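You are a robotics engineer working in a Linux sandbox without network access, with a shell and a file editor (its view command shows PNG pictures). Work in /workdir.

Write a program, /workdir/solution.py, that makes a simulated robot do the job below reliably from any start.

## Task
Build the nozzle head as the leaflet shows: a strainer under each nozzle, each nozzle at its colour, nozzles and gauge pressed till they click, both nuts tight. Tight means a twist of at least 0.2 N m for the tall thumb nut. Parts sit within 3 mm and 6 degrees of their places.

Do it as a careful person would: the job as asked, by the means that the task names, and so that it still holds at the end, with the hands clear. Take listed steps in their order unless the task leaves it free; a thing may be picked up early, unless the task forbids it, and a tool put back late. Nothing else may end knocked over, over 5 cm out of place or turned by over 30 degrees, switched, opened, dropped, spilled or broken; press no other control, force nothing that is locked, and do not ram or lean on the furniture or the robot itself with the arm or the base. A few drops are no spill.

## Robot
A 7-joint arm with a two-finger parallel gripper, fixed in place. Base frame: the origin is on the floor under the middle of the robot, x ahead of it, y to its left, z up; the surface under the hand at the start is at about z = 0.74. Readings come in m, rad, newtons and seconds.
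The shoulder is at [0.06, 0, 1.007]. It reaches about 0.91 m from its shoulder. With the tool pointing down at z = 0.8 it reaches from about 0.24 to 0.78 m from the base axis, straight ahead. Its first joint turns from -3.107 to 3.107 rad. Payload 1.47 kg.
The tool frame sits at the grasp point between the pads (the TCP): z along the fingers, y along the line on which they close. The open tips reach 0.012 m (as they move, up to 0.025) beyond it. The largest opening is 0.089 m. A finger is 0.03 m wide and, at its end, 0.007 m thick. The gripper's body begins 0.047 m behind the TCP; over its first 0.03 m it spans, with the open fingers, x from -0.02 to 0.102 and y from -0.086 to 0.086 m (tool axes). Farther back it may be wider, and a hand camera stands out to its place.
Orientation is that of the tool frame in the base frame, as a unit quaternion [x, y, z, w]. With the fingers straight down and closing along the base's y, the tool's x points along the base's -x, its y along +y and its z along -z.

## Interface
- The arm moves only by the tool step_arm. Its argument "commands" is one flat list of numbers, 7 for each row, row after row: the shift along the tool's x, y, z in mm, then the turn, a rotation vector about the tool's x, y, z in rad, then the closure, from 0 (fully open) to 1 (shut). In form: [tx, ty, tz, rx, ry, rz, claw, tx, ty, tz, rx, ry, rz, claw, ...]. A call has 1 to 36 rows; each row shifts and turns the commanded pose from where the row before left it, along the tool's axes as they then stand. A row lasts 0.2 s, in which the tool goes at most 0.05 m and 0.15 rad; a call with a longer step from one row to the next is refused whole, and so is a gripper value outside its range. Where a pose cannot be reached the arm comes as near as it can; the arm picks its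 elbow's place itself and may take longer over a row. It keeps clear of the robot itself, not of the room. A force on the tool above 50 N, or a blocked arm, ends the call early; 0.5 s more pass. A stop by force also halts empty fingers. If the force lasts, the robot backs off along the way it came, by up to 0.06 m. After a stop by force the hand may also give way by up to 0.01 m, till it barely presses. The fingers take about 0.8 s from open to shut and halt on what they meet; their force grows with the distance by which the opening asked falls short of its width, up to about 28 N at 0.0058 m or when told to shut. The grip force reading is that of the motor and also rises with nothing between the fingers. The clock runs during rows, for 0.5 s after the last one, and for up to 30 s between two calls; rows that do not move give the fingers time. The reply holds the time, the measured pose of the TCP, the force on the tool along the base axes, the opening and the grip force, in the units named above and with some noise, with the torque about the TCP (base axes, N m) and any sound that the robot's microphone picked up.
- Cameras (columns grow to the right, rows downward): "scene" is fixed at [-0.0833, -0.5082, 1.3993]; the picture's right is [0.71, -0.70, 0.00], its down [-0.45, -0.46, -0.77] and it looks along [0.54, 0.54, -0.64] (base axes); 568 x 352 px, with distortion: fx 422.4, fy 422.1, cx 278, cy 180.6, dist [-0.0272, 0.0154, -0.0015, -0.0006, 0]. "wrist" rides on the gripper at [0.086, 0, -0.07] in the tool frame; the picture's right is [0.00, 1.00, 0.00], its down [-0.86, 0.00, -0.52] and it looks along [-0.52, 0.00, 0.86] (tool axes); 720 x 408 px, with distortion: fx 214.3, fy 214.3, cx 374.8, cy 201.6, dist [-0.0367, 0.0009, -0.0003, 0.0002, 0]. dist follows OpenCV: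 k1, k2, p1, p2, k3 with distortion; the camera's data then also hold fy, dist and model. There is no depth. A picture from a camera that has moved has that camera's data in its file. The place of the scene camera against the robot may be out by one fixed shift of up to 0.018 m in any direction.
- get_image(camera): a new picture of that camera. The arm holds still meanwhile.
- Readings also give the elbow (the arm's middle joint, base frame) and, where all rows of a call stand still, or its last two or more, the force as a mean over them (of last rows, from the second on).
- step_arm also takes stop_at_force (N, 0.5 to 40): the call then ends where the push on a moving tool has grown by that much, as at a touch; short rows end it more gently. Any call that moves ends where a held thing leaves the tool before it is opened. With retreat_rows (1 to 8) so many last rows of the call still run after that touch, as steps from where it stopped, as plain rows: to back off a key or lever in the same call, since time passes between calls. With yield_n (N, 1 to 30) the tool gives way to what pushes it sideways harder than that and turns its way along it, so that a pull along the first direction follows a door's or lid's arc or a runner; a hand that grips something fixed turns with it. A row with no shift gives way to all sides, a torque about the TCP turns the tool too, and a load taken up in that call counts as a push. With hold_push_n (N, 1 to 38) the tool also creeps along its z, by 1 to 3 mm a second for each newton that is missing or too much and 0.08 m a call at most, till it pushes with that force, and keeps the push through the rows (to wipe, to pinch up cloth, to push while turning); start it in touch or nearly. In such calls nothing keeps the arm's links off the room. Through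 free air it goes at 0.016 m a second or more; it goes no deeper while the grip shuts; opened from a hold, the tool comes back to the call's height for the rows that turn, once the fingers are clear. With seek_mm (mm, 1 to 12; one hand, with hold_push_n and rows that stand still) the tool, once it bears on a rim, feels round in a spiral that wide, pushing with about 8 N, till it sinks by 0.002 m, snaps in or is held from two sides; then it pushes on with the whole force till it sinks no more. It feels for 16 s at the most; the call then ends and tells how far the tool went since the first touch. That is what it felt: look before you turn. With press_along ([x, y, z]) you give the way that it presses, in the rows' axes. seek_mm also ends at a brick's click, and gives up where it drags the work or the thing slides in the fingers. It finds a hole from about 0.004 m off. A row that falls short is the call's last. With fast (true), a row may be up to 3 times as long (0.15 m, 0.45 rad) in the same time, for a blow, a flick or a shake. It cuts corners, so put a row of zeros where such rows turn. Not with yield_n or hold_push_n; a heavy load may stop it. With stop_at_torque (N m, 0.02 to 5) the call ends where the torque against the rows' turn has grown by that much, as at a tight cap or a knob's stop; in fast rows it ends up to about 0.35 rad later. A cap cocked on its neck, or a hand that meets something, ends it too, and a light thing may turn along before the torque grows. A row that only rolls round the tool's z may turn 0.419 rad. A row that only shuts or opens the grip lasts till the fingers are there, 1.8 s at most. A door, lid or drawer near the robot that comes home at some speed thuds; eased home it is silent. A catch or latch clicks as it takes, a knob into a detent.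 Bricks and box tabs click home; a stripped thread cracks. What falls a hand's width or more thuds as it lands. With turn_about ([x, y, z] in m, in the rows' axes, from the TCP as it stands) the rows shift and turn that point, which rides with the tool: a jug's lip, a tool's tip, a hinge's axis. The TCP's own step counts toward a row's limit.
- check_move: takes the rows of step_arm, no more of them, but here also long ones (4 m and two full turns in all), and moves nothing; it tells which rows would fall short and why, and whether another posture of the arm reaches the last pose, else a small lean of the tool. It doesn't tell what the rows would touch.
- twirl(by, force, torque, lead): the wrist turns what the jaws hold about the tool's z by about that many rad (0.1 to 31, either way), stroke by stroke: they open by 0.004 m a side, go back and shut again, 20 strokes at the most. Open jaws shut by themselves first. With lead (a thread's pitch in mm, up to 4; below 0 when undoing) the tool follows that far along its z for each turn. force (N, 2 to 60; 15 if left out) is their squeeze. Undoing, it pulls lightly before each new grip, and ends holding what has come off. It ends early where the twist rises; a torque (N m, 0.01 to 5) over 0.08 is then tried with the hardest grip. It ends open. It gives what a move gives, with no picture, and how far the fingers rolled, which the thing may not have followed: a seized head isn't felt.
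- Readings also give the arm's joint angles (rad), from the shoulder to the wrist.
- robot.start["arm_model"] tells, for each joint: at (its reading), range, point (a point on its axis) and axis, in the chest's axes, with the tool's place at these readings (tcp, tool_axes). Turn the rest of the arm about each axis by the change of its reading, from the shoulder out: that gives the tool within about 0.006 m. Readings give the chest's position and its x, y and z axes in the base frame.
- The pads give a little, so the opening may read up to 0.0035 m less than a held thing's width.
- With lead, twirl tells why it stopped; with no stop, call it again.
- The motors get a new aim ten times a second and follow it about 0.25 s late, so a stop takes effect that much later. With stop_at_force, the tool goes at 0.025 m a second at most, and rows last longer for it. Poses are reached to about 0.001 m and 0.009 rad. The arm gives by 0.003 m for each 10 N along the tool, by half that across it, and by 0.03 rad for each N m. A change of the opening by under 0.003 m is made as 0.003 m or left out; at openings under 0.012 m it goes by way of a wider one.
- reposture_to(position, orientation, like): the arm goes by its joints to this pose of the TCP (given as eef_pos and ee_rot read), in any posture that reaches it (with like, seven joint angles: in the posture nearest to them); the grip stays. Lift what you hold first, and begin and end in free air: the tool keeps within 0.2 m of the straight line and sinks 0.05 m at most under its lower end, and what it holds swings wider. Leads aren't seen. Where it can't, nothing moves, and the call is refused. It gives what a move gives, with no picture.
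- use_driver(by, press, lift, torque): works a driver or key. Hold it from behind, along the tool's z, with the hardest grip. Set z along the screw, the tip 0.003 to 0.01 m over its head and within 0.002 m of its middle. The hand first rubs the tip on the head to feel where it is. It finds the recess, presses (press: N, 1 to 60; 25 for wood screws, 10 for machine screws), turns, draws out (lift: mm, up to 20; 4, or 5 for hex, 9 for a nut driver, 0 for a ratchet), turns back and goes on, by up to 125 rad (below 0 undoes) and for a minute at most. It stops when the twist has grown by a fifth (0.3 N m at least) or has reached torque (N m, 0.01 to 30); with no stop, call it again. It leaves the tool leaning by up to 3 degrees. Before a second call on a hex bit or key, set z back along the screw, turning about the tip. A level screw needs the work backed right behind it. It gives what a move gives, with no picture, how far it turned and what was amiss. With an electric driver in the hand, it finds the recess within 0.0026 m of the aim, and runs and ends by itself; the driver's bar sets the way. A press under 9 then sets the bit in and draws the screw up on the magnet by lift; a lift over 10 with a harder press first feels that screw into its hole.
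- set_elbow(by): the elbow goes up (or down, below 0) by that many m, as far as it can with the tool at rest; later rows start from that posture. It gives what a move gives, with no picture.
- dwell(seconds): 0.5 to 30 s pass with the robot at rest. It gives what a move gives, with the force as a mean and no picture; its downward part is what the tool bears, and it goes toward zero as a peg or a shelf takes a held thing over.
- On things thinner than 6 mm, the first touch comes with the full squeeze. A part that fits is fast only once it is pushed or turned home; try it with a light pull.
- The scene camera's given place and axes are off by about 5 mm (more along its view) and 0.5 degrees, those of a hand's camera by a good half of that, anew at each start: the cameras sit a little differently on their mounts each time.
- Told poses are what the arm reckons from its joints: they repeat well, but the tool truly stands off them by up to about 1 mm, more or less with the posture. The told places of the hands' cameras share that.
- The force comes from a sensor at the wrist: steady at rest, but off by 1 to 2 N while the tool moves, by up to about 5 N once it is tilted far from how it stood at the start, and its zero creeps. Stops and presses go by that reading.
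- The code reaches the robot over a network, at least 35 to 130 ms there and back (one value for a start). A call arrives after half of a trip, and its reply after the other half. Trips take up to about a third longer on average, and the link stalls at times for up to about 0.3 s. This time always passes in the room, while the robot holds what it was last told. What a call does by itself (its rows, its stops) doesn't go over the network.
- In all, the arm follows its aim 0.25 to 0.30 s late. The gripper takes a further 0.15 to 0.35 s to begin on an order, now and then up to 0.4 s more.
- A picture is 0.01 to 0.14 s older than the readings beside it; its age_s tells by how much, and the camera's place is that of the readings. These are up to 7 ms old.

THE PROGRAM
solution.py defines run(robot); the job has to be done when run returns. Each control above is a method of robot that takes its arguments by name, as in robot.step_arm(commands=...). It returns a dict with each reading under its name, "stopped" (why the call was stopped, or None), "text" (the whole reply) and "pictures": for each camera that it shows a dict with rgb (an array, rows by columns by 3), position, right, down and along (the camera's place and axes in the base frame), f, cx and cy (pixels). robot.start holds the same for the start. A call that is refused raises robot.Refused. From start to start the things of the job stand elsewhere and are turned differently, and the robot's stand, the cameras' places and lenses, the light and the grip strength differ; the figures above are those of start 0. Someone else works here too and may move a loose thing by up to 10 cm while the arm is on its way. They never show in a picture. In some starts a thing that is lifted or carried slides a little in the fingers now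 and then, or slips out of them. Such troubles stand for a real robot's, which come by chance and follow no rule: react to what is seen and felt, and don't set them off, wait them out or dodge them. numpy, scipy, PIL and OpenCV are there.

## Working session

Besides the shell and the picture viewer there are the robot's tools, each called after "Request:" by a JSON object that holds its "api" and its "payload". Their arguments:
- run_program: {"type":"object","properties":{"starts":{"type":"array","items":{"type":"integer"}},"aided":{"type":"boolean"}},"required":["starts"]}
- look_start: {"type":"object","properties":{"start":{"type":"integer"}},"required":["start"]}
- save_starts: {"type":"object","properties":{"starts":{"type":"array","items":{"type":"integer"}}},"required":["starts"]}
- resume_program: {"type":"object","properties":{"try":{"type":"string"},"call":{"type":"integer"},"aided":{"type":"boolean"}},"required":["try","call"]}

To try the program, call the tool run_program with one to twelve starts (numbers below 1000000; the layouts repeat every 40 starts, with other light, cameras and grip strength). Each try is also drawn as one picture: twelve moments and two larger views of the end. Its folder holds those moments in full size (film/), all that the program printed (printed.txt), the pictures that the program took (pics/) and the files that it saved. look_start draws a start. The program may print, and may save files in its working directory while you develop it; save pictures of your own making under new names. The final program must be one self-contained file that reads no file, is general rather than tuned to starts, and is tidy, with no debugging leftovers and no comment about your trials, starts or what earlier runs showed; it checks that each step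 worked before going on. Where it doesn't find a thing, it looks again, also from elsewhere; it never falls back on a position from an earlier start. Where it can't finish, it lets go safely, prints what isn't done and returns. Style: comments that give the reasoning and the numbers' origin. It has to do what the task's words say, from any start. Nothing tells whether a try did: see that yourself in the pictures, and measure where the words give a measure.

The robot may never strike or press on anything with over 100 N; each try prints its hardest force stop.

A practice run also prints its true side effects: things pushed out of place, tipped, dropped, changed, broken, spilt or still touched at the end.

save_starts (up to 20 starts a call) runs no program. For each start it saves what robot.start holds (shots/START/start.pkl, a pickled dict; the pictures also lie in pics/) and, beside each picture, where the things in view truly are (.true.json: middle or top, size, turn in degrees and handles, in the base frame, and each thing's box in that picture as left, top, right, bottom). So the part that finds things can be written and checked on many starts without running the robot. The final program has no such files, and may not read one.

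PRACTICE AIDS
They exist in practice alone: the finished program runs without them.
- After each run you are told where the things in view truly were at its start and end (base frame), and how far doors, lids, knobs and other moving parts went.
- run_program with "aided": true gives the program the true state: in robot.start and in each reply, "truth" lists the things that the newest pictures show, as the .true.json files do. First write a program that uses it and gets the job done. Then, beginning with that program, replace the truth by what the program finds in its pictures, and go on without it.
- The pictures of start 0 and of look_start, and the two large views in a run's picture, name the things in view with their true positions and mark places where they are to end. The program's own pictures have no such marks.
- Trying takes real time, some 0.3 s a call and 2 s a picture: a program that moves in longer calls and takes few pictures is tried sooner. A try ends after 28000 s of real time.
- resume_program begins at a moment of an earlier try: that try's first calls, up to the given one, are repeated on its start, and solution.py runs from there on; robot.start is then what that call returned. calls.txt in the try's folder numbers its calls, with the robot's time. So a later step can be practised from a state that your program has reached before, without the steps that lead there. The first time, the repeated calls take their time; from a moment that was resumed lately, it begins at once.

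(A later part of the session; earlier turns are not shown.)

```bash
cd /workdir; sed -n 1590,1995p solution.py
```

```text
        near, before, finds = [], thing.pose, [(0.0, None, [])]
        for guess in self.guesses(thing, near):
            finds.append(self.examine(thing, guess))
            if finds[-1][0] >= thing.sure:
                break
            near += finds[-1][2]
        score, pose, views = best_of(finds)
        if score < 0.75 * thing.sure:
            thing.pose = None
            raise Missing(f"the {thing.name} is nowhere to be seen")
        self.world.move(thing, pose)
        self.world.refresh(thing, views)
        thing.fumbled &= before is not None and length(place(pose) - place(before)) < 5

    def survey(self):
        """Maps the table, reads the labels and places all parts. Says whether that is done."""
        world, views = self.world, []
        self.camera.mount = np.eye(4)
        # The leaflet stands about 500 mm or more from the shoulder and leans away, so this arc is free.
        for side in (1, -1):
            views += self.sweep(400, 190, side)
            self.camera.learn_table(views)
            chart = Chart(views)
            world.map_table(chart)
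            world.easel.pose = None
            for thing in (world.leaflet, world.bar):
                thing.pose = next((pose for _, pose in world.sightings(thing, chart)), None)
            if world.leaflet.pose is not None and world.bar.pose is not None:
                break
        else:
            raise Missing("the leaflet or the bar is nowhere to be seen")

        near = self.inspect(world.bar, 4)
        score, world.bar.pose = calibrate(world.bar.pose @ np.vstack([PORT_SLIPS, HALF_TURN @ PORT_SLIPS]), near)
        labels = read_labels(world.bar, near + views) or read_labels(world.bar, self.inspect(world.bar, 6))
        if score < 1.5 * world.bar.sure or labels is None:  # all else rests on this fit
            world.bar.pose = world.leaflet.pose = None
            raise Trouble("the bar and its labels do not show clearly")
        world.assign_seats(labels)
        world.leaflet.pose = recognise(world.leaflet, world.leaflet.pose @ inverse(LEAFLET_LEAN), views)[1]
        world.easel.pose = world.leaflet.pose
        for view in views + near:
            self.hide_leaflet(view)

        chart = Chart(views + near + self.sweep(600, 150, -1))
        world.map_table(chart)
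        world.take_stock(chart)
        world.map_clutter()
        return True

    def sight_bar(self):
        """Corrects the bar's pose from where the hand is, and gives that picture. If the bar does
        not show well in it, other sides are tried."""
        bar, views = self.world.bar, [self.picture()]
        score, pose = follow(bar, bar.pose, views[0])
        for _ in range(3):
            if score < 1.2 * bar.sure:
                views = self.inspect(bar, 1, views)
                score, pose = recognise(bar, bar.spot, views[1:])
        if score < bar.sure:
            self.bar_astray = True
            raise Trouble("the bar is no longer where it was")
        self.world.move(bar, pose)
        return views[0]

    def height_on_seat(self, part):
        """How far above its seat a part shows, in steps of 4 mm, or None if it is not there. Seen
        at a slant, a wrong height shows as a shift to the side. The first look is from where the
        hand is; other sides follow unless it shows the part fully seated."""
        heights, eyes, shown = np.arange(0, part.entry + 3, 4), [], []
        self.world.move(part, self.world.bar.pose @ part.seat)
        for _ in range(3):
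            view = self.sight_bar()
            part.pose = self.world.bar.pose @ part.seat
            scores = np.array([seat_score(part, shift(height * Z) @ part.pose, view) for height in heights])
            if scores.max() > part.sure:  # of heights that score much alike, the lowest is the likeliest
                shown.append(heights[np.argmax(np.minimum(scores, 0.6) - 0.015 * heights - (scores <= part.sure))])
            if 0 in shown:
                return 0
            eyes.append(place(view.pose))
            pose = self.planner.outlook(part, eyes)
            if pose is not None and len(eyes) < 3:
                self.travel(pose)
        return min(shown, default=None)

    def height_on_any_seat(self, part):
        """The same for a part that may have fallen into the seat of one of its kind; it keeps that."""
        last_seen = part.pose
        for twin in self.world.twins(part):
            part.seat, twin.seat = twin.seat, part.seat
            height = self.height_on_seat(part)
            if height is not None:
                return height
        part.pose = last_seen
        return None

    # --- Handling ---

    def is_gripping(self):
        return -self.plan.slack < self.arm.gap - self.plan.width < 2.5

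    def check_hold(self):
        if self.held and not self.is_gripping():
            raise Trouble(f"the {self.held.name} has slipped")

    def grasp(self, part, plan):
        """Comes down on the part after a last look at it, and shuts the fingers."""
        arm, self.plan = self.arm, plan
        arm.open_to(plan.opening)
        self.travel(shift(HOVER * Z) @ plan.pick)
        score, seen = follow(part, part.pose, self.picture())
        moved = carry(seen, part.shape.middle[None])[0] - part.middle
        if score < 0.6 * part.sure or length(moved) > 4:
            raise Trouble(f"the {part.name} is no longer where it was")
        # Edges are exact, but shading can mislead one picture's colours, so those are averaged.
        correction = shift(moved / 2) if part.is_round else seen @ inverse(part.pose)
        pick, part.pose, part.fumbled = correction @ plan.pick, correction @ part.pose, True
        blocked = arm.slide_to(shift(0.7 * HOVER * Z) @ pick, touch=6, step=5) or arm.slide_to(pick, touch=5, step=4)
        if blocked and arm.pose[2, 3] - pick[2, 3] > 2.5:
            self.world.note_bump(arm.pose, arm.gap)
            raise Trouble(f"something is in the way to the {part.name}")
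        arm.open_to(0)
        if not self.is_gripping():
            raise Trouble(f"the fingers missed the {part.name}")
        self.held, self.taken_from = part, part.pose
        self.planner.load = thing_spheres(part.shape, inverse(plan.grip))
        part.pose, part.fumbled = None, False

    def take(self, part, plan):
        clear = 10 if part.level < 5 else 25  # of the table, or of a block's hole
        self.grasp(part, plan)
        self.arm.slide(clear * Z)
        self.check_hold()
        self.arm.slide(self.planner.lifting(clear), step=10)
        self.check_hold()

    def forget_load(self):
        """From here on the held part counts as standing where the hand has it."""
        self.held.pose = self.arm.pose @ inverse(self.plan.grip)
        self.held, self.planner.load = None, np.zeros((0, 4))

    def let_go(self, rise, spread=12):
        self.arm.open_to(self.plan.width + spread)
        self.forget_load()
        self.arm.slide(rise * Z)

    def set_down(self, goal):
        pose = goal @ self.plan.grip
        self.travel(shift(HOVER * Z) @ pose)
        if not self.arm.slide_to(shift(10 * Z) @ pose, touch=5, step=5):
            self.arm.slide_to(shift(-1.5 * Z) @ pose, touch=3, step=2)
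        self.check_hold()
        self.let_go(HOVER, spread=20)

    def shove(self, part, start, move):
        arm = self.arm
        arm.open_to(0)
        self.travel(shift(HOVER * Z) @ start)
        arm.slide_to(start, touch=4, step=4)
        if arm.pose[2, 3] - start[2, 3] > 3:
            self.world.note_bump(arm.pose, arm.gap)
            raise Trouble(f"something is in the way beside the {part.name}")
        arm.slide(move, touch=5, step=4)
        arm.slide(HOVER * Z)
        part.pose, part.fumbled = shift(move - 15 * move / length(move)) @ part.pose, False

    def dislodge(self, part):
        """Gets a part away from whatever keeps the fingers from it, by turns with a pinch and a shove.
        For a plate that heels the shove comes first, and nothing else helps if it stands on edge."""
        pinch = self.planner.plan_pinch(part)[1]
        shove = None if part.is_stowed else self.planner.plan_shove(part)
        if shove and (not pinch or part.last_means == "pinch" or part.heel > (0.95 if part.last_means else HEELING)):
            part.last_means = "shove"
            self.shove(part, *shove)
        elif pinch:
            part.last_means = "pinch"
            self.take(part, pinch)
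            self.set_down(pinch.goal)
        else:
            if part.fumbled:  # it may be something else after all, so the search goes on without it
                self.world.decoys.append(replace(part))
                part.pose = None
            part.fumbled = True
            raise Trouble(f"the {part.name} cannot be reached")

    def fetch(self, part):
        """Gets a part into the hand, held so that it can be fitted, or else brings it a step nearer
        to that: stands it up, moves it within easy reach or gets it clear. Says which it was."""
        self.find(part)
        price, plan = self.planner.plan_fitting(part)
        detour, staging = self.planner.plan_staging(part) if price > 5 else (np.inf, None)
        if not (plan or staging) or (part.fumbled and not (part.is_stowed and part.block)):
            self.dislodge(part)
        elif detour + 3 < price:  # a second grasp and look are worth about that much
            self.take(part, staging)
            self.set_down(staging.goal)
        else:
            self.take(part, plan)
            part.last_means = ""
            return True
        return False

    def lower(self, part):
        """Brings the held part over its seat and down until it bears. Gives a function that tells
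        how far above the seat the hand has it."""
        arm, world = self.arm, self.world
        relative = inverse(world.bar.pose) @ self.planner.seating(part, self.plan.grip)[1] @ self.plan.grip
        above_seat = shift((part.entry + HOVER) * Z)
        self.travel(above_seat @ world.bar.pose @ relative)
        if part in world.nozzles:
            strainer = next(strainer for strainer in world.strainers if strainer.seat[0, 3] == part.seat[0, 3])
            if self.height_on_seat(strainer) != 0:
                strainer.fitted = False
                raise Trouble(f"the strainer for the {part.name} is not in its port")
        else:
            self.sight_bar()
        pose, part.offered = world.bar.pose @ relative, True
        self.return_to(above_seat @ pose)
        if not arm.slide_to(shift((part.entry + 10) * Z) @ pose, touch=5, step=5):
            arm.slide_to(pose, touch=3, step=2)
        self.check_hold()
        return lambda: arm.pose[2, 3] - pose[2, 3]

    def regrasp(self, part, height):
        """Takes hold again of a part that was left that high above its seat. Gives what lower gives."""
        part.pose = shift(height * Z) @ self.world.bar.pose @ part.seat
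        plan = self.planner.plan_fitting(part)[1]
        if plan is None:
            raise Trouble(f"the {part.name} cannot be reached on its seat")
        plan.pick = shift(height * Z) @ plan.goal @ plan.grip
        self.grasp(part, plan)
        return lambda: self.arm.pose[2, 3] - plan.pick[2, 3] + height

    def work_in(self, part, above, free, limit):
        """While the held part bears on a rim, more than `free` mm above its seat, the hand feels
        round for the way in. A plain push comes first, since feeling round in a hole drags the bar.
        The limit lies 4 mm or more over where it should stop, as it may have slid in the fingers."""
        for _ in range(3):
            before = above()
            for seek in ({}, {"seek_mm": 4}):
                if above() > free:
                    self.arm.push_down(7, 0.6 if seek else 2, **seek)
                    self.check_hold()
            if before - above() < 1.5:
                break
        if above() > limit:
            self.arm.push_down(14, 2)  # a part that sits askew in the fingers binds, and this rights it
        if above() > limit:
            raise Trouble(f"the {part.name} does not go onto its seat")

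    def press_home(self, part, between):
        """Presses until the click is heard. That takes 15 N or more; the push is raised by steps."""
        for force in (23, 30, 36):
            between()
            self.arm.push_down(force, 3)
            if self.arm.snapped:
                return
        raise Trouble(f"the {part.name} does not click")

    def check_seated(self, part):
        if self.height_on_seat(part) != 0:
            raise Trouble(f"the {part.name} does not show on its seat")

    # --- The five kinds of step. Each begins with the part held on its seat's rim or nearer, and
    # above() tells how far the hand has yet to go down. ---

    def mount_strainer(self, part, above):
        self.work_in(part, above, free=4, limit=8)
        self.let_go(part.entry + HOVER)
        self.check_seated(part)

    def mount_nozzle(self, part, above):
        # It stops on the port's collar, 5 mm above its seat. The fingertips bear on its flange.
        self.work_in(part, above, free=7, limit=11)
        self.press_home(part, self.check_hold)
        self.let_go(part.entry + HOVER)

    def mount_plate(self, part, above):
        # A plate that sits askew in the fingers binds on the nozzles, and drops home when let go.
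        self.work_in(part, above, free=2.5, limit=15)
        self.let_go(part.entry + HOVER)
        self.check_seated(part)

    def mount_nut(self, part, above):
        self.work_in(part, above, free=10.5, limit=14)  # the thread takes 8 mm above the seat
        self.let_go(part.entry + HOVER)
        if self.height_on_seat(part) is None:
            raise Trouble("the nut does not show on its stud")
        self.tighten(part)

    def tighten(self, nut):
        arm, pose = self.arm, self.planner.twirling(nut)
        arm.open_to(nut.width + 14)
        self.travel(shift(HOVER * Z) @ pose)
        if arm.slide_to(pose, touch=5, step=4) and arm.pose[2, 3] - pose[2, 3] > 3:
            raise Trouble("something is in the way to the nut")
        for call in range(8):
            # M8's pitch is 1.25 mm, so 20 rad take the hand 4 mm down; it is set back up each time,
            # as the nut may lag. The torque has a margin over the 0.2 N m that is asked for, a
            # smaller one if the pads seem to slip before they reach it.
            reply = arm.twirl(by=20, force=15, torque=0.3 if call < 4 else 0.25, lead=1.25)
            if "rose to the torque" in reply["text"]:
                arm.slide((nut.entry + HOVER) * Z)
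                return self.check_seated(nut)
            arm.slide((pose[2, 3] - arm.pose[2, 3]) * Z, step=3)
        raise Trouble("the nut does not come tight")

    def mount_gauge(self, part, above):
        def touch_top():
            pose = self.planner.pressing(part)
            self.arm.slide(max(pose[2, 3] + HOVER - self.arm.pose[2, 3], 0) * Z)
            self.travel(shift(HOVER * Z) @ pose)
            self.arm.slide_to(shift(-2 * Z) @ pose, touch=4, step=3)

        self.work_in(part, above, free=4, limit=8)
        self.let_go(part.entry + HOVER)
        self.check_seated(part)
        # It would slide in the pads before it clicks, so the shut fingers press it from above.
        self.arm.open_to(0)
        self.press_home(part, touch_top)
        self.arm.slide(HOVER * Z)

    def fit(self, part):
        """One try at a part. Says whether it is now fitted."""
        mount = {"strainer": self.mount_strainer, "nozzle": self.mount_nozzle, "plate": self.mount_plate,
                 "nut": self.mount_nut, "gauge": self.mount_gauge}[part.name.split()[-1]]
        if self.bar_astray:
            self.find(self.world.bar)
            self.bar_astray = False
        height = self.height_on_any_seat(part) if part.offered else None
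        if height is None:
            part.offered = self.arm.snapped = False
            if not self.fetch(part):
                return False
            mount(part, self.lower(part))
        elif part in self.world.nuts and height <= 8:
            self.tighten(part)
        elif height > 0 or part not in (*self.world.strainers, self.world.plate):  # those need only lie there
            mount(part, self.regrasp(part, height))
        part.fitted = True
        self.world.move(part, None)
        return True

    def recover(self):
        """Leaves the hand empty and raised, with whatever it still held set down on the table."""
        arm, part = self.arm, self.held
        if part and self.is_gripping():
            arm.slide((HOVER + part.entry * part.offered) * Z)
            part.pose, part.offered = self.taken_from, False
            offers = [self.planner.parking(part, self.plan, resting(part.shape, tilt)) for tilt in part.parking_tilts]
            part.pose = None
            self.set_down(min(offers, key=lambda offer: offer[0])[1])
            return
        if part:
            self.forget_load()
            part.pose, part.offered = part.spot @ part.rests[0], self.world.to_bar(part) < 40
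        if arm.closure == 1 and arm.gap > 2:
            arm.open_to(arm.gap + 10)
        arm.slide(np.clip(170 - arm.pose[2, 3], 5, HOVER + 20) * Z)

    def attempt(self, step, *arguments):
        """Repeats a step until it says that it is done, with a fresh start after every trouble."""
        shaken, self.planner.unrest = False, 0.0
        for _ in range(self.TRIES):
            try:
                if shaken:
                    self.recover()
                shaken = False
                if step(*arguments):
                    return
            except Trouble as trouble:
                print(f"Trying again: {trouble}.")
                shaken, self.planner.unrest = True, min(self.planner.unrest + 0.5, 3.0)
        raise Missing("too many tries have failed")

    def fit_next(self):
        """The parts go on in the leaflet's order; one that has come off again comes first."""
        return self.fit(next(part for part in self.world.parts if not part.fitted))

    def build(self):
        self.attempt(self.survey)
        for _ in range(2 * len(self.world.parts)):
            if not self.world.gauge.fitted:
                self.attempt(self.fit_next)

    def retire(self):
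        self.recover()
        self.travel(turn(Z, heading(place(self.arm.pose))) @ shift([380, 0, 260]) @ hand_down(np.pi))


def run(robot):
    job = Job(robot)
    try:
        job.build()
    except Missing as reason:
        print(f"Giving up: {reason}.")
    try:
        job.retire()
    except Trouble as trouble:
        print(f"The hand stays where it is: {trouble}.")
    left = [part.name for part in job.world.parts if not part.fitted]
    print(f"Not fitted: {', '.join(left)}." if left else "The nozzle head is built.")
```

```bash
cd /workdir; cat /tmp/bash_jobs.1000/4f6d2b9d9e9b/stdout; cat /tmp/bash_jobs.1000/4f6d2b9d9e9b/stderr; cat /tmp/bash_jobs.1000/4f6d2b9d9e9b/rc; ps aux | grep t106; which py-spy; awk 'length>120' solution.py
```

```text
1991 solution.py
agent    11741  0.0  0.0   3616  2272 ?        R    08:23   0:00 grep t106cat: /tmp/bash_jobs.1000/4f6d2b9d9e9b/rc: No such file or directory
which: no py-spy in (/usr/local/sbin:/usr/local/bin:/usr/sbin:/usr/bin:/sbin:/bin)
```

```bash
cd /workdir; for i in $(seq 1 56); do [ -f /tmp/bash_jobs.1000/4f6d2b9d9e9b/rc ] && break; sleep 10; done; cat /tmp/bash_jobs.1000/4f6d2b9d9e9b/stdout; cat /tmp/bash_jobs.1000/4f6d2b9d9e9b/stderr
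```

```text
1991 solution.py
031_start120 18 [ 557. -187.   18.] 90
   [(np.float64(0.64), array([ 557., -188.,   18.]), 90), (np.float64(0.21), array([ 540., -214.,   18.]), 90)] 14 s
   close 0.38 [ 558. -187.   18.] heel 1.00 follow [np.float64(0.4), np.float64(0.39)]
   fit inf stage inf pinch 7.5
   shove (array([-22.,  14.,  28.]), array([ 52., -34.,   0.])) normal [ 0.84 -0.54  0.  ]
031_start150 18 [401. 345.  18.] 90
   [(np.float64(0.86), array([401., 345.,  18.]), 90), (np.float64(0.4), array([415., 312.,  18.]), 90), (np.float64(0.17), array([ 56., 681.,  18.]), 90)] 17 s
   close 0.67 [401. 345.  18.] heel 1.00 follow [np.float64(0.66), np.float64(0.49)]
   fit inf stage inf pinch 7.5
   shove (array([24., 10., 28.]), array([-57., -25.,   0.])) normal [0.92 0.4  0.  ]
031_start130 19 [240. 370.  18.] 90
   [(np.float64(0.68), array([240., 371.,  18.]), 90), (np.float64(0.27), array([299., 512.,  18.]), 90)] 16 s
031_start137 16 [554. 406.  14.] 13
   [(np.float64(0.32), array([129., 648.,  18.]), 90), (np.float64(0.18), array([545., 404.,  18.]), 90)] 16 s
   close 0.11 [156. 627.  16.] heel 0.00 follow [np.float64(0.11), np.float64(0.0)]
   fit 6.9 stage 6.3 pinch 2.2
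   shove (array([-32., -39.,  15.]), array([77., 94.,  0.])) normal [0. 0. 1.]
030_start138 17 [555. 321.  11.] 24
   [(np.float64(0.23), array([550., 326.,  16.]), 0)] 18 s
   close 0.58 [555. 321.  10.] heel 0.41 follow [np.float64(0.77), np.float64(0.64)]
   fit inf stage inf pinch 2.5
   shove (array([-11., -39.,  18.]), array([17., 60.,  0.])) normal [0.11 0.4  0.91]
```

```bash
cd /workdir; cat chaos3.py; cat build.sh; ./build.sh dev chaos3.py; cat lg.sh
```

```text
# ---- dev: only the plate, dropped again and again around its rest ----
def _build(job):
    job.attempt(job.survey)
    w,arm=job.world,job.arm; part=w.plate; home=part.spot
    rng=np.random.default_rng(int(_tm.time()*1000)%100000)
    for k in range(9):
        n=[0]
        def step():
            n[0]+=1; _log('===== plate round',k,'try',n[0]); part.offered=False
            return job.fetch(part)
        t0=_ST['t']
        job.attempt(step)
        _log('HELD round',k,'tries',n[0],'took %.0f'%(_ST['t']-t0)); _print(f'round {k}: {n[0]} tries')
        if _ST['t']>1350: break
        try:
            for _ in range(20):
                goal=shift([*rng.normal(0,28,2),rng.uniform(45,130)])@home@turn(Z,rng.normal(0,.35))@shift(-PLATE.middle)
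                poses=np.array([goal@job.plan.grip,goal@HALF_TURN@job.plan.grip])
                pr,j=job.planner.prices(poses,job.planner.spheres(36),room=25.); pr=pr+job.planner.effort(j)
                if pr.min()<6: break
            job.travel(poses[pr.argmin()])
            v=np.r_[rng.normal(0,6,2),0,rng.normal(0,.03,3)]
            _log('DROP',place(arm.pose).round(0))
            arm.call('step_arm',commands=[float(x) for c in (1,.5,.5,.5) for x in (*v,c)]); arm.closure=.5; arm.aim=arm.pose
            arm.open_to(0); job.check_hold()
        except Trouble as e: _log('trouble',e)
        job.recover()
Job.build=_build
#!/bin/bash
cd /workdir; cat src/[0a-f]_*.py > solution.py
[ "$1" = dev ] && cat wrap.py >> solution.py
[ -n "$2" ] && cat $2 >> solution.py
python -c "import ast;ast.parse(open('solution.py').read())" && wc -l solution.py
2094 solution.py
#!/bin/bash
# lg.sh run_start 'regex to start at' nlines [occurrence]
f=$(ls -d /workdir/runs/$1*/ | head -1)log.txt
awk -v p="$2" -v n="${3:-30}" -v o="${4:-1}" '$0~p{c++} c>=o&&k<n{print;k++}' $f | sed -e "s/stopped in row //; s/the force on the tool changed by as much as was asked//; s/; the commanded pose now lies on the row's line, as far along as the tool got//; s/step_arm {'stop_at_force': \([0-9]*\)}/stop\1/; s/  */ /g" | cut -c1-${W:-175}
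```

Request:
{"api": "run_program", "payload": {"starts": [120,130,150,137,138,133,135,151,152,132], "aided": true}}

```text
start 120: the program ran to its end; ended at 433 s after 274 calls; force stops 0; side effects: none; picture: runs/032_start120/film.png
truly, at the start (base frame, m): manifold bar middle [0.42, -0.01, 0.776], turned -14.0 degrees; thimble strainer middle [0.425, 0.373, 0.753], turned -113.0 degrees; thimble strainer middle [0.615, 0.36, 0.753], turned 51.0 degrees; thimble strainer middle [0.456, 0.175, 0.753], turned 3.0 degrees; thimble strainer middle [0.594, 0.171, 0.761], turned -66.0 degrees; keeper plate middle [0.563, -0.22, 0.756], turned -114.0 degrees; green nozzle middle [0.325, 0.359, 0.751], turned 93.0 degrees; red nozzle middle [0.336, 0.447, 0.751], turned 160.0 degrees; blue nozzle middle [0.382, 0.12, 0.751], turned 0.0 degrees; yellow nozzle middle [0.365, 0.264, 0.751], turned -140.0 degrees; tall thumb nut middle [0.365, -0.16, 0.753], turned -152.0 degrees; tall thumb nut middle [0.443, -0.157, 0.753], turned -121.0 degrees; test gauge middle [0.309, -0.301, 0.76], turned -141.0 degrees; gauge block middle [0.415, -0.31, 0.751], turned -90.0 degrees; keeper plate rest middle [0.563, -0.22, 0.746], turned -114.0 degrees
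truly, at the end (base frame, m): manifold bar middle [0.42, -0.01, 0.776], turned -14.0 degrees; thimble strainer middle [0.425, 0.373, 0.753], turned -113.0 degrees; thimble strainer middle [0.615, 0.36, 0.753], turned 51.0 degrees; thimble strainer middle [0.456, 0.175, 0.753], turned 3.0 degrees; thimble strainer middle [0.594, 0.171, 0.761], turned -66.0 degrees; keeper plate middle [0.625, -0.186, 0.744], turned -115.0 degrees; green nozzle middle [0.325, 0.359, 0.751], turned 93.0 degrees; red nozzle middle [0.336, 0.447, 0.751], turned 160.0 degrees; blue nozzle middle [0.382, 0.12, 0.751], turned 0.0 degrees; yellow nozzle middle [0.365, 0.264, 0.751], turned -140.0 degrees; tall thumb nut middle [0.365, -0.16, 0.753], turned -152.0 degrees; tall thumb nut middle [0.443, -0.157, 0.753], turned -121.0 degrees; test gauge middle [0.309, -0.301, 0.76], turned -141.0 degrees; keeper plate rest middle [0.559, -0.219, 0.746], turned -111.0 degrees; gauge block middle [0.415, -0.31, 0.751], turned -90.0 degrees; leaflet middle [0.783, 0.064, 0.873], turned -89.0 degrees
round 0: 1 tries
Trying again: the keeper plate is no longer where it was.
round 1: 2 tries
round 2: 1 tries
round 3: 1 tries
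round 4: 1 tries
round 5: 1 tries
round 6: 1 tries
round 7: 1 tries
round 8: 1 tries
Not fitted: strainer, strainer, strainer, strainer, red nozzle, green nozzle, blue nozzle, yellow nozzle, keeper plate, thumb nut, thumb nut, gauge.
calls 274 sim 433 real 1151 cpu 196

start 130: the program ran to its end; ended at 655 s after 380 calls; force stops 0; side effects: none; picture: runs/032_start130/film.png
truly, at the start (base frame, m): manifold bar middle [0.411, 0.504, 0.776], turned 138.0 degrees; thimble strainer middle [0.266, 0.753, 0.753], turned -114.0 degrees; thimble strainer middle [0.243, 0.786, 0.753], turned 67.0 degrees; thimble strainer middle [0.233, 0.656, 0.761], turned -42.0 degrees; thimble strainer middle [0.264, 0.628, 0.761], turned -42.0 degrees; keeper plate middle [0.662, 0.251, 0.756], turned -62.0 degrees; green nozzle middle [0.181, 0.598, 0.751], turned -43.0 degrees; red nozzle middle [0.072, 0.695, 0.751], turned 75.0 degrees; blue nozzle middle [0.234, 0.502, 0.751], turned 104.0 degrees; yellow nozzle middle [0.082, 0.516, 0.751], turned -104.0 degrees; tall thumb nut middle [0.394, 0.263, 0.753], turned 162.0 degrees; tall thumb nut middle [0.447, 0.129, 0.753], turned 56.0 degrees; test gauge middle [0.535, 0.221, 0.76], turned -135.0 degrees; strainer block middle [0.218, 0.67, 0.748], turned -42.0 degrees
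truly, at the end (base frame, m): manifold bar middle [0.411, 0.504, 0.776], turned 138.0 degrees; thimble strainer middle [0.266, 0.753, 0.753], turned -114.0 degrees; thimble strainer middle [0.233, 0.656, 0.761], turned -42.0 degrees; thimble strainer middle [0.264, 0.628, 0.761], turned -42.0 degrees; keeper plate middle [0.658, 0.205, 0.753], turned -32.0 degrees; green nozzle middle [0.181, 0.598, 0.751], turned -43.0 degrees; red nozzle middle [0.072, 0.695, 0.751], turned 75.0 degrees; blue nozzle middle [0.232, 0.502, 0.751], turned 154.0 degrees; yellow nozzle middle [0.082, 0.516, 0.751], turned -104.0 degrees; tall thumb nut middle [0.394, 0.263, 0.753], turned 162.0 degrees; tall thumb nut middle [0.447, 0.129, 0.753], turned 56.0 degrees; test gauge middle [0.535, 0.221, 0.76], turned -135.0 degrees; gauge block middle [0.583, 0.145, 0.751], turned -45.0 degrees; keeper plate rest middle [0.672, 0.253, 0.746], turned -68.0 degrees
round 0: 2 tries
Trying again: something is in the way to the keeper plate.
round 1: 4 tries
round 2: 1 tries
Trying again: the keeper plate is no longer where it was.
round 3: 2 tries
round 4: 1 tries
round 5: 1 tries
Trying again: something is in the way to the keeper plate.
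round 6: 3 tries
round 7: 1 tries
round 8: 1 tries
Not fitted: strainer, strainer, strainer, strainer, red nozzle, green nozzle, blue nozzle, yellow nozzle, keeper plate, thumb nut, thumb nut, gauge.
calls 380 sim 655 real 1346 cpu 223

start 150: the program ran to its end; ended at 542 s after 333 calls; force stops 0; side effects: none; picture: runs/032_start150/film.png
truly, at the start (base frame, m): manifold bar middle [0.283, 0.492, 0.776], turned -54.0 degrees; thimble strainer middle [0.07, 0.583, 0.753], turned -14.0 degrees; thimble strainer middle [0.223, 0.774, 0.753], turned -102.0 degrees; thimble strainer middle [0.117, 0.524, 0.753], turned 57.0 degrees; thimble strainer middle [0.149, 0.606, 0.753], turned 167.0 degrees; keeper plate middle [0.526, 0.323, 0.756], turned -46.0 degrees; green nozzle middle [0.029, 0.547, 0.751], turned -18.0 degrees; red nozzle middle [-0.016, 0.695, 0.751], turned 139.0 degrees; blue nozzle middle [0.082, 0.4, 0.751], turned -149.0 degrees; yellow nozzle middle [0.022, 0.466, 0.751], turned 23.0 degrees; tall thumb nut middle [0.392, 0.28, 0.753], turned 90.0 degrees; tall thumb nut middle [0.339, 0.22, 0.753], turned 164.0 degrees; test gauge middle [0.395, 0.171, 0.76], turned 17.0 degrees; gauge block middle [0.477, 0.18, 0.751], turned -45.0 degrees; keeper plate rest middle [0.526, 0.323, 0.746], turned -46.0 degrees; leaflet middle [0.472, 0.602, 0.873], turned -40.0 degrees
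truly, at the end (base frame, m): manifold bar middle [0.283, 0.492, 0.776], turned -54.0 degrees; thimble strainer middle [0.07, 0.583, 0.753], turned -14.0 degrees; thimble strainer middle [0.117, 0.524, 0.753], turned 57.0 degrees; thimble strainer middle [0.149, 0.606, 0.753], turned 167.0 degrees; keeper plate middle [0.57, 0.315, 0.756], turned 136.0 degrees; green nozzle middle [0.029, 0.547, 0.751], turned -18.0 degrees; red nozzle middle [-0.016, 0.695, 0.751], turned 139.0 degrees; blue nozzle middle [0.082, 0.4, 0.751], turned -149.0 degrees; yellow nozzle middle [0.022, 0.466, 0.751], turned 23.0 degrees; tall thumb nut middle [0.392, 0.28, 0.753], turned 90.0 degrees; tall thumb nut middle [0.339, 0.22, 0.753], turned 164.0 degrees; test gauge middle [0.395, 0.171, 0.76], turned 17.0 degrees; gauge block middle [0.477, 0.18, 0.751], turned -45.0 degrees; keeper plate rest middle [0.531, 0.326, 0.746], turned -41.0 degrees; leaflet middle [0.472, 0.602, 0.873], turned -40.0 degrees
round 0: 1 tries
round 1: 1 tries
round 2: 1 tries
round 3: 1 tries
round 4: 1 tries
Trying again: the fingers missed the keeper plate.
round 5: 2 tries
Trying again: something is in the way to the keeper plate.
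round 6: 3 tries
round 7: 2 tries
round 8: 2 tries
Not fitted: strainer, strainer, strainer, strainer, red nozzle, green nozzle, blue nozzle, yellow nozzle, keeper plate, thumb nut, thumb nut, gauge.
calls 333 sim 542 real 1283 cpu 194

start 137: the program ran to its end; ended at 1315 s after 677 calls; force stops 0; side effects: none; picture: runs/032_start137/film.png
truly, at the start (base frame, m): manifold bar middle [0.363, 0.458, 0.776], turned -169.0 degrees; thimble strainer middle [0.118, 0.785, 0.753], turned -11.0 degrees; thimble strainer middle [0.18, 0.649, 0.761], turned -40.0 degrees; thimble strainer middle [0.306, 0.792, 0.753], turned -157.0 degrees; thimble strainer middle [0.311, 0.632, 0.753], turned 162.0 degrees; keeper plate middle [0.612, 0.362, 0.756], turned -61.0 degrees; green nozzle middle [0.122, 0.589, 0.761], turned -48.0 degrees; red nozzle middle [0.091, 0.557, 0.751], turned 143.0 degrees; blue nozzle middle [0.155, 0.411, 0.761], turned -14.0 degrees; yellow nozzle middle [0.002, 0.561, 0.751], turned 55.0 degrees; tall thumb nut middle [0.399, 0.285, 0.753], turned 61.0 degrees; tall thumb nut middle [0.543, 0.263, 0.753], turned -173.0 degrees; test gauge middle [0.43, 0.228, 0.76], turned -37.0 degrees; strainer block middle [0.196, 0.636, 0.748], turned -40.0 degrees
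truly, at the end (base frame, m): manifold bar middle [0.363, 0.458, 0.776], turned -169.0 degrees; thimble strainer middle [0.18, 0.649, 0.761], turned -40.0 degrees; thimble strainer middle [0.311, 0.632, 0.753], turned 162.0 degrees; keeper plate middle [0.557, 0.355, 0.744], turned -61.0 degrees; green nozzle middle [0.122, 0.589, 0.761], turned -48.0 degrees; red nozzle middle [0.091, 0.557, 0.751], turned 143.0 degrees; blue nozzle middle [0.155, 0.411, 0.761], turned -14.0 degrees; yellow nozzle middle [0.002, 0.561, 0.751], turned 55.0 degrees; tall thumb nut middle [0.399, 0.285, 0.753], turned 61.0 degrees; tall thumb nut middle [0.543, 0.262, 0.753], turned -172.0 degrees; test gauge middle [0.43, 0.228, 0.76], turned -37.0 degrees; gauge block middle [0.548, 0.18, 0.751], turned -45.0 degrees; keeper plate rest middle [0.614, 0.353, 0.746], turned -59.0 degrees
round 0: 1 tries
round 1: 1 tries
round 2: 1 tries
round 3: 1 tries
Trying again: the keeper plate is no longer where it was.
round 4: 2 tries
round 5: 2 tries
round 6: 1 tries
round 7: 1 tries
Trying again: the keeper plate has slipped.
round 8: 3 tries
Not fitted: strainer, strainer, strainer, strainer, red nozzle, green nozzle, blue nozzle, yellow nozzle, keeper plate, thumb nut, thumb nut, gauge.
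calls 677 sim 1315 real 3120 cpu 1107

start 138: the program ran to its end; ended at 463 s after 281 calls; force stops 0; side effects: none; picture: runs/032_start138/film.png
truly, at the start (base frame, m): manifold bar middle [0.441, 0.424, 0.776], turned -74.0 degrees; thimble strainer middle [0.131, 0.768, 0.753], turned -60.0 degrees; thimble strainer middle [0.142, 0.684, 0.753], turned 74.0 degrees; thimble strainer middle [0.218, 0.509, 0.753], turned 40.0 degrees; thimble strainer middle [0.315, 0.64, 0.753], turned 15.0 degrees; keeper plate middle [0.678, 0.25, 0.756], turned -24.0 degrees; green nozzle middle [0.243, 0.551, 0.751], turned 66.0 degrees; red nozzle middle [0.16, 0.522, 0.751], turned 64.0 degrees; blue nozzle middle [0.205, 0.454, 0.751], turned -84.0 degrees; yellow nozzle middle [0.144, 0.587, 0.751], turned 21.0 degrees; tall thumb nut middle [0.34, 0.229, 0.753], turned 173.0 degrees; tall thumb nut middle [0.367, 0.281, 0.753], turned -134.0 degrees; test gauge middle [0.559, 0.23, 0.76], turned 134.0 degrees; leaflet middle [0.602, 0.611, 0.873], turned -46.0 degrees
truly, at the end (base frame, m): manifold bar middle [0.441, 0.424, 0.776], turned -74.0 degrees; thimble strainer middle [0.131, 0.768, 0.753], turned -60.0 degrees; thimble strainer middle [0.142, 0.684, 0.753], turned 74.0 degrees; thimble strainer middle [0.218, 0.509, 0.753], turned 40.0 degrees; thimble strainer middle [0.315, 0.64, 0.753], turned 15.0 degrees; keeper plate middle [0.711, 0.269, 0.752], turned 137.0 degrees; green nozzle middle [0.243, 0.551, 0.751], turned 66.0 degrees; red nozzle middle [0.16, 0.522, 0.751], turned 64.0 degrees; blue nozzle middle [0.205, 0.454, 0.751], turned -84.0 degrees; yellow nozzle middle [0.144, 0.587, 0.751], turned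 21.0 degrees; tall thumb nut middle [0.34, 0.229, 0.753], turned 173.0 degrees; tall thumb nut middle [0.367, 0.281, 0.753], turned -134.0 degrees; test gauge middle [0.569, 0.224, 0.754], turned 127.0 degrees; gauge block middle [0.619, 0.109, 0.751], turned -45.0 degrees; keeper plate rest middle [0.678, 0.25, 0.746], turned -24.0 degrees
round 0: 1 tries
round 1: 1 tries
round 2: 1 tries
round 3: 1 tries
round 4: 1 tries
round 5: 1 tries
round 6: 1 tries
round 7: 1 tries
round 8: 1 tries
Not fitted: strainer, strainer, strainer, strainer, red nozzle, green nozzle, blue nozzle, yellow nozzle, keeper plate, thumb nut, thumb nut, gauge.
calls 281 sim 463 real 1191 cpu 194

start 133: the program ran to its end; ended at 645 s after 384 calls; force stops 0; side effects: none; picture: runs/032_start133/film.png
truly, at the start (base frame, m): manifold bar middle [0.553, 0.134, 0.776], turned -99.0 degrees; thimble strainer middle [0.626, 0.422, 0.753], turned -76.0 degrees; thimble strainer middle [0.579, 0.458, 0.753], turned 46.0 degrees; thimble strainer middle [0.611, 0.355, 0.753], turned 109.0 degrees; thimble strainer middle [0.418, 0.294, 0.753], turned 108.0 degrees; keeper plate middle [0.507, -0.199, 0.756], turned -99.0 degrees; green nozzle middle [0.334, 0.292, 0.751], turned 102.0 degrees; red nozzle middle [0.416, 0.482, 0.751], turned 99.0 degrees; blue nozzle middle [0.292, 0.122, 0.751], turned 137.0 degrees; yellow nozzle middle [0.391, 0.396, 0.751], turned 64.0 degrees; tall thumb nut middle [0.379, 0.123, 0.753], turned -151.0 degrees; tall thumb nut middle [0.321, -0.012, 0.753], turned -109.0 degrees; test gauge middle [0.419, -0.089, 0.76], turned 128.0 degrees; strainer block middle [0.535, 0.42, 0.748], turned -90.0 degrees
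truly, at the end (base frame, m): manifold bar middle [0.553, 0.134, 0.776], turned -99.0 degrees; thimble strainer middle [0.626, 0.422, 0.753], turned -76.0 degrees; thimble strainer middle [0.579, 0.458, 0.753], turned 46.0 degrees; thimble strainer middle [0.611, 0.355, 0.753], turned 109.0 degrees; thimble strainer middle [0.418, 0.294, 0.753], turned 108.0 degrees; keeper plate middle [0.504, -0.202, 0.756], turned -100.0 degrees; green nozzle middle [0.334, 0.292, 0.751], turned 102.0 degrees; red nozzle middle [0.416, 0.482, 0.751], turned 99.0 degrees; blue nozzle middle [0.292, 0.122, 0.751], turned 137.0 degrees; yellow nozzle middle [0.391, 0.396, 0.751], turned 64.0 degrees; tall thumb nut middle [0.379, 0.123, 0.753], turned -151.0 degrees; tall thumb nut middle [0.321, -0.012, 0.753], turned -109.0 degrees; test gauge middle [0.412, -0.096, 0.755], turned 125.0 degrees; gauge block middle [0.415, -0.21, 0.751], turned -90.0 degrees; keeper plate rest middle [0.511, -0.199, 0.746], turned -98.0 degrees
round 0: 1 tries
round 1: 1 tries
round 2: 1 tries
round 3: 1 tries
Trying again: something is in the way to the keeper plate.
Trying again: something is in the way to the keeper plate.
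round 4: 5 tries
round 5: 1 tries
round 6: 1 tries
round 7: 1 tries
round 8: 1 tries
Not fitted: strainer, strainer, strainer, strainer, red nozzle, green nozzle, blue nozzle, yellow nozzle, keeper plate, thumb nut, thumb nut, gauge.
calls 384 sim 646 real 1570 cpu 384

start 135: the program ran to its end; ended at 467 s after 291 calls; force stops 0; side effects: none; picture: runs/032_start135/film.png
truly, at the start (base frame, m): manifold bar middle [0.317, 0.397, 0.776], turned -112.0 degrees; thimble strainer middle [0.087, 0.78, 0.753], turned 36.0 degrees; thimble strainer middle [0.107, 0.446, 0.753], turned 87.0 degrees; thimble strainer middle [0.148, 0.627, 0.753], turned -62.0 degrees; thimble strainer middle [0.243, 0.65, 0.761], turned -38.0 degrees; keeper plate middle [0.539, 0.311, 0.756], turned -39.0 degrees; green nozzle middle [0.03, 0.496, 0.751], turned -178.0 degrees; red nozzle middle [-0.039, 0.652, 0.751], turned 97.0 degrees; blue nozzle middle [0.248, 0.554, 0.751], turned -123.0 degrees; yellow nozzle middle [0.018, 0.582, 0.751], turned -175.0 degrees; tall thumb nut middle [0.373, 0.26, 0.753], turned -165.0 degrees; tall thumb nut middle [0.366, 0.131, 0.753], turned -172.0 degrees; test gauge middle [0.566, 0.082, 0.76], turned 103.0 degrees
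truly, at the end (base frame, m): manifold bar middle [0.317, 0.397, 0.776], turned -112.0 degrees; thimble strainer middle [0.087, 0.78, 0.753], turned 36.0 degrees; thimble strainer middle [0.107, 0.446, 0.753], turned 87.0 degrees; thimble strainer middle [0.148, 0.627, 0.753], turned -62.0 degrees; thimble strainer middle [0.243, 0.65, 0.761], turned -38.0 degrees; keeper plate middle [0.559, 0.248, 0.752], turned -54.0 degrees; green nozzle middle [0.03, 0.496, 0.751], turned -178.0 degrees; red nozzle middle [-0.039, 0.652, 0.751], turned 97.0 degrees; blue nozzle middle [0.248, 0.554, 0.751], turned -123.0 degrees; yellow nozzle middle [0.018, 0.582, 0.751], turned -175.0 degrees; tall thumb nut middle [0.373, 0.26, 0.753], turned -165.0 degrees; tall thumb nut middle [0.366, 0.131, 0.753], turned -172.0 degrees; test gauge middle [0.566, 0.082, 0.76], turned 103.0 degrees; gauge block middle [0.513, 0.145, 0.751], turned -45.0 degrees; keeper plate rest middle [0.535, 0.294, 0.746], turned -27.0 degrees
round 0: 1 tries
Trying again: the keeper plate is no longer where it was.
round 1: 2 tries
round 2: 1 tries
round 3: 1 tries
round 4: 1 tries
round 5: 2 tries
round 6: 1 tries
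round 7: 1 tries
round 8: 1 tries
Not fitted: strainer, strainer, strainer, strainer, red nozzle, green nozzle, blue nozzle, yellow nozzle, keeper plate, thumb nut, thumb nut, gauge.
calls 291 sim 467 real 1165 cpu 195

start 151: the program ran to its end; ended at 532 s after 298 calls; force stops 0; side effects: none; picture: runs/032_start151/film.png
truly, at the start (base frame, m): manifold bar middle [0.444, 0.091, 0.776], turned -75.0 degrees; thimble strainer middle [0.506, 0.499, 0.753], turned -110.0 degrees; thimble strainer middle [0.485, 0.391, 0.761], turned -90.0 degrees; thimble strainer middle [0.541, 0.356, 0.753], turned -102.0 degrees; thimble strainer middle [0.321, 0.235, 0.753], turned 46.0 degrees; keeper plate middle [0.482, -0.216, 0.756], turned -111.0 degrees; green nozzle middle [0.303, 0.283, 0.751], turned -131.0 degrees; red nozzle middle [0.306, 0.373, 0.751], turned -130.0 degrees; blue nozzle middle [0.289, 0.155, 0.751], turned 157.0 degrees; yellow nozzle middle [0.379, 0.401, 0.751], turned 88.0 degrees; tall thumb nut middle [0.285, -0.077, 0.753], turned 68.0 degrees; tall thumb nut middle [0.385, -0.095, 0.753], turned 65.0 degrees; test gauge middle [0.356, -0.198, 0.76], turned -145.0 degrees; strainer block middle [0.485, 0.37, 0.748], turned -90.0 degrees
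truly, at the end (base frame, m): manifold bar middle [0.444, 0.091, 0.776], turned -75.0 degrees; thimble strainer middle [0.506, 0.499, 0.753], turned -110.0 degrees; thimble strainer middle [0.485, 0.391, 0.761], turned -90.0 degrees; thimble strainer middle [0.541, 0.356, 0.753], turned -102.0 degrees; thimble strainer middle [0.321, 0.235, 0.753], turned 46.0 degrees; keeper plate middle [0.463, -0.229, 0.752], turned -85.0 degrees; green nozzle middle [0.303, 0.283, 0.751], turned -131.0 degrees; red nozzle middle [0.306, 0.373, 0.751], turned -130.0 degrees; blue nozzle middle [0.289, 0.155, 0.751], turned 157.0 degrees; yellow nozzle middle [0.379, 0.401, 0.751], turned 88.0 degrees; tall thumb nut middle [0.285, -0.077, 0.753], turned 68.0 degrees; tall thumb nut middle [0.385, -0.095, 0.753], turned 65.0 degrees; test gauge middle [0.356, -0.198, 0.76], turned -145.0 degrees; gauge block middle [0.359, -0.258, 0.751], turned -95.0 degrees; keeper plate rest middle [0.485, -0.216, 0.746], turned -114.0 degrees
round 0: 1 tries
round 1: 1 tries
round 2: 2 tries
round 3: 1 tries
round 4: 1 tries
round 5: 1 tries
round 6: 1 tries
round 7: 2 tries
round 8: 1 tries
Not fitted: strainer, strainer, strainer, strainer, red nozzle, green nozzle, blue nozzle, yellow nozzle, keeper plate, thumb nut, thumb nut, gauge.
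calls 298 sim 532 real 1319 cpu 242

start 152: the program ran to its end; ended at 1785 s after 844 calls; force stops 0; side effects: none; picture: runs/032_start152/film.png
truly, at the start (base frame, m): manifold bar middle [0.276, 0.38, 0.776], turned 146.0 degrees; thimble strainer middle [0.099, 0.561, 0.753], turned 77.0 degrees; thimble strainer middle [0.314, 0.806, 0.753], turned 164.0 degrees; thimble strainer middle [0.311, 0.688, 0.753], turned -150.0 degrees; thimble strainer middle [0.224, 0.582, 0.753], turned -163.0 degrees; keeper plate middle [0.524, 0.349, 0.756], turned -36.0 degrees; green nozzle middle [0.095, 0.641, 0.751], turned -127.0 degrees; red nozzle middle [0.035, 0.547, 0.751], turned -39.0 degrees; blue nozzle middle [0.084, 0.42, 0.751], turned 163.0 degrees; yellow nozzle middle [0.165, 0.559, 0.761], turned -78.0 degrees; tall thumb nut middle [0.353, 0.168, 0.753], turned 89.0 degrees; tall thumb nut middle [0.459, 0.214, 0.753], turned -46.0 degrees; test gauge middle [0.674, 0.255, 0.76], turned 160.0 degrees; strainer block middle [0.152, 0.675, 0.748], turned -45.0 degrees
truly, at the end (base frame, m): manifold bar middle [0.276, 0.38, 0.776], turned 146.0 degrees; thimble strainer middle [0.099, 0.561, 0.753], turned 77.0 degrees; thimble strainer middle [0.311, 0.688, 0.753], turned -150.0 degrees; thimble strainer middle [0.224, 0.582, 0.753], turned -163.0 degrees; keeper plate middle [0.555, 0.376, 0.751], turned -43.0 degrees; green nozzle middle [0.095, 0.641, 0.751], turned -127.0 degrees; red nozzle middle [0.035, 0.547, 0.751], turned -39.0 degrees; blue nozzle middle [0.084, 0.42, 0.751], turned 163.0 degrees; yellow nozzle middle [0.165, 0.559, 0.761], turned -78.0 degrees; tall thumb nut middle [0.353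, 0.168, 0.753], turned 89.0 degrees; tall thumb nut middle [0.459, 0.214, 0.753], turned -46.0 degrees; test gauge middle [0.674, 0.255, 0.76], turned 160.0 degrees; gauge block middle [0.513, 0.145, 0.751], turned -45.0 degrees; keeper plate rest middle [0.52, 0.346, 0.746], turned -40.0 degrees; leaflet middle [0.539, 0.557, 0.873], turned -45.0 degrees
round 0: 1 tries
round 1: 1 tries
Trying again: the keeper plate cannot be reached.
Trying again: the keeper plate cannot be reached.
Trying again: the keeper plate is no longer where it was.
Trying again: the keeper plate cannot be reached.
Trying again: the keeper plate cannot be reached.
Giving up: the keeper plate is nowhere to be seen.
Not fitted: strainer, strainer, strainer, strainer, red nozzle, green nozzle, blue nozzle, yellow nozzle, keeper plate, thumb nut, thumb nut, gauge.
calls 844 sim 1785 real 4606 cpu 2214

start 132: the program ran to its end; ended at 488 s after 300 calls; force stops 0; side effects: none; picture: runs/032_start132/film.png
truly, at the start (base frame, m): manifold bar middle [0.348, 0.505, 0.776], turned -41.0 degrees; thimble strainer middle [0.182, 0.596, 0.753], turned 27.0 degrees; thimble strainer middle [0.207, 0.766, 0.753], turned 88.0 degrees; thimble strainer middle [0.142, 0.697, 0.761], turned -37.0 degrees; thimble strainer middle [0.192, 0.55, 0.753], turned 38.0 degrees; keeper plate middle [0.56, 0.22, 0.756], turned -54.0 degrees; green nozzle middle [0.117, 0.394, 0.751], turned -96.0 degrees; red nozzle middle [-0.095, 0.637, 0.751], turned -36.0 degrees; blue nozzle middle [0.155, 0.467, 0.751], turned -17.0 degrees; yellow nozzle middle [0.011, 0.518, 0.751], turned 155.0 degrees; tall thumb nut middle [0.352, 0.318, 0.753], turned 141.0 degrees; tall thumb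 nut middle [0.387, 0.282, 0.753], turned -46.0 degrees; test gauge middle [0.384, 0.119, 0.76], turned 78.0 degrees; gauge block middle [0.513, 0.145, 0.751], turned -45.0 degrees; keeper plate rest middle [0.56, 0.22, 0.746], turned -54.0 degrees
truly, at the end (base frame, m): manifold bar middle [0.348, 0.505, 0.776], turned -41.0 degrees; thimble strainer middle [0.182, 0.596, 0.753], turned 27.0 degrees; thimble strainer middle [0.207, 0.766, 0.753], turned 88.0 degrees; thimble strainer middle [0.142, 0.697, 0.761], turned -37.0 degrees; thimble strainer middle [0.192, 0.55, 0.753], turned 38.0 degrees; keeper plate middle [0.553, 0.298, 0.751], turned 124.0 degrees; green nozzle middle [0.117, 0.394, 0.751], turned -96.0 degrees; red nozzle middle [-0.095, 0.637, 0.751], turned -36.0 degrees; blue nozzle middle [0.155, 0.467, 0.751], turned -17.0 degrees; yellow nozzle middle [0.011, 0.518, 0.751], turned 155.0 degrees; tall thumb nut middle [0.352, 0.318, 0.753], turned 141.0 degrees; tall thumb nut middle [0.387, 0.282, 0.753], turned -46.0 degrees; test gauge middle [0.384, 0.119, 0.76], turned 78.0 degrees; gauge block middle [0.513, 0.145, 0.751], turned -45.0 degrees; keeper plate rest middle [0.559, 0.219, 0.746], turned -54.0 degrees
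round 0: 1 tries
round 1: 1 tries
round 2: 1 tries
round 3: 1 tries
round 4: 1 tries
Trying again: something is in the way to the keeper plate.
round 5: 3 tries
round 6: 1 tries
round 7: 1 tries
round 8: 1 tries
Not fitted: strainer, strainer, strainer, strainer, red nozzle, green nozzle, blue nozzle, yellow nozzle, keeper plate, thumb nut, thumb nut, gauge.
calls 300 sim 488 real 1158 cpu 193
```

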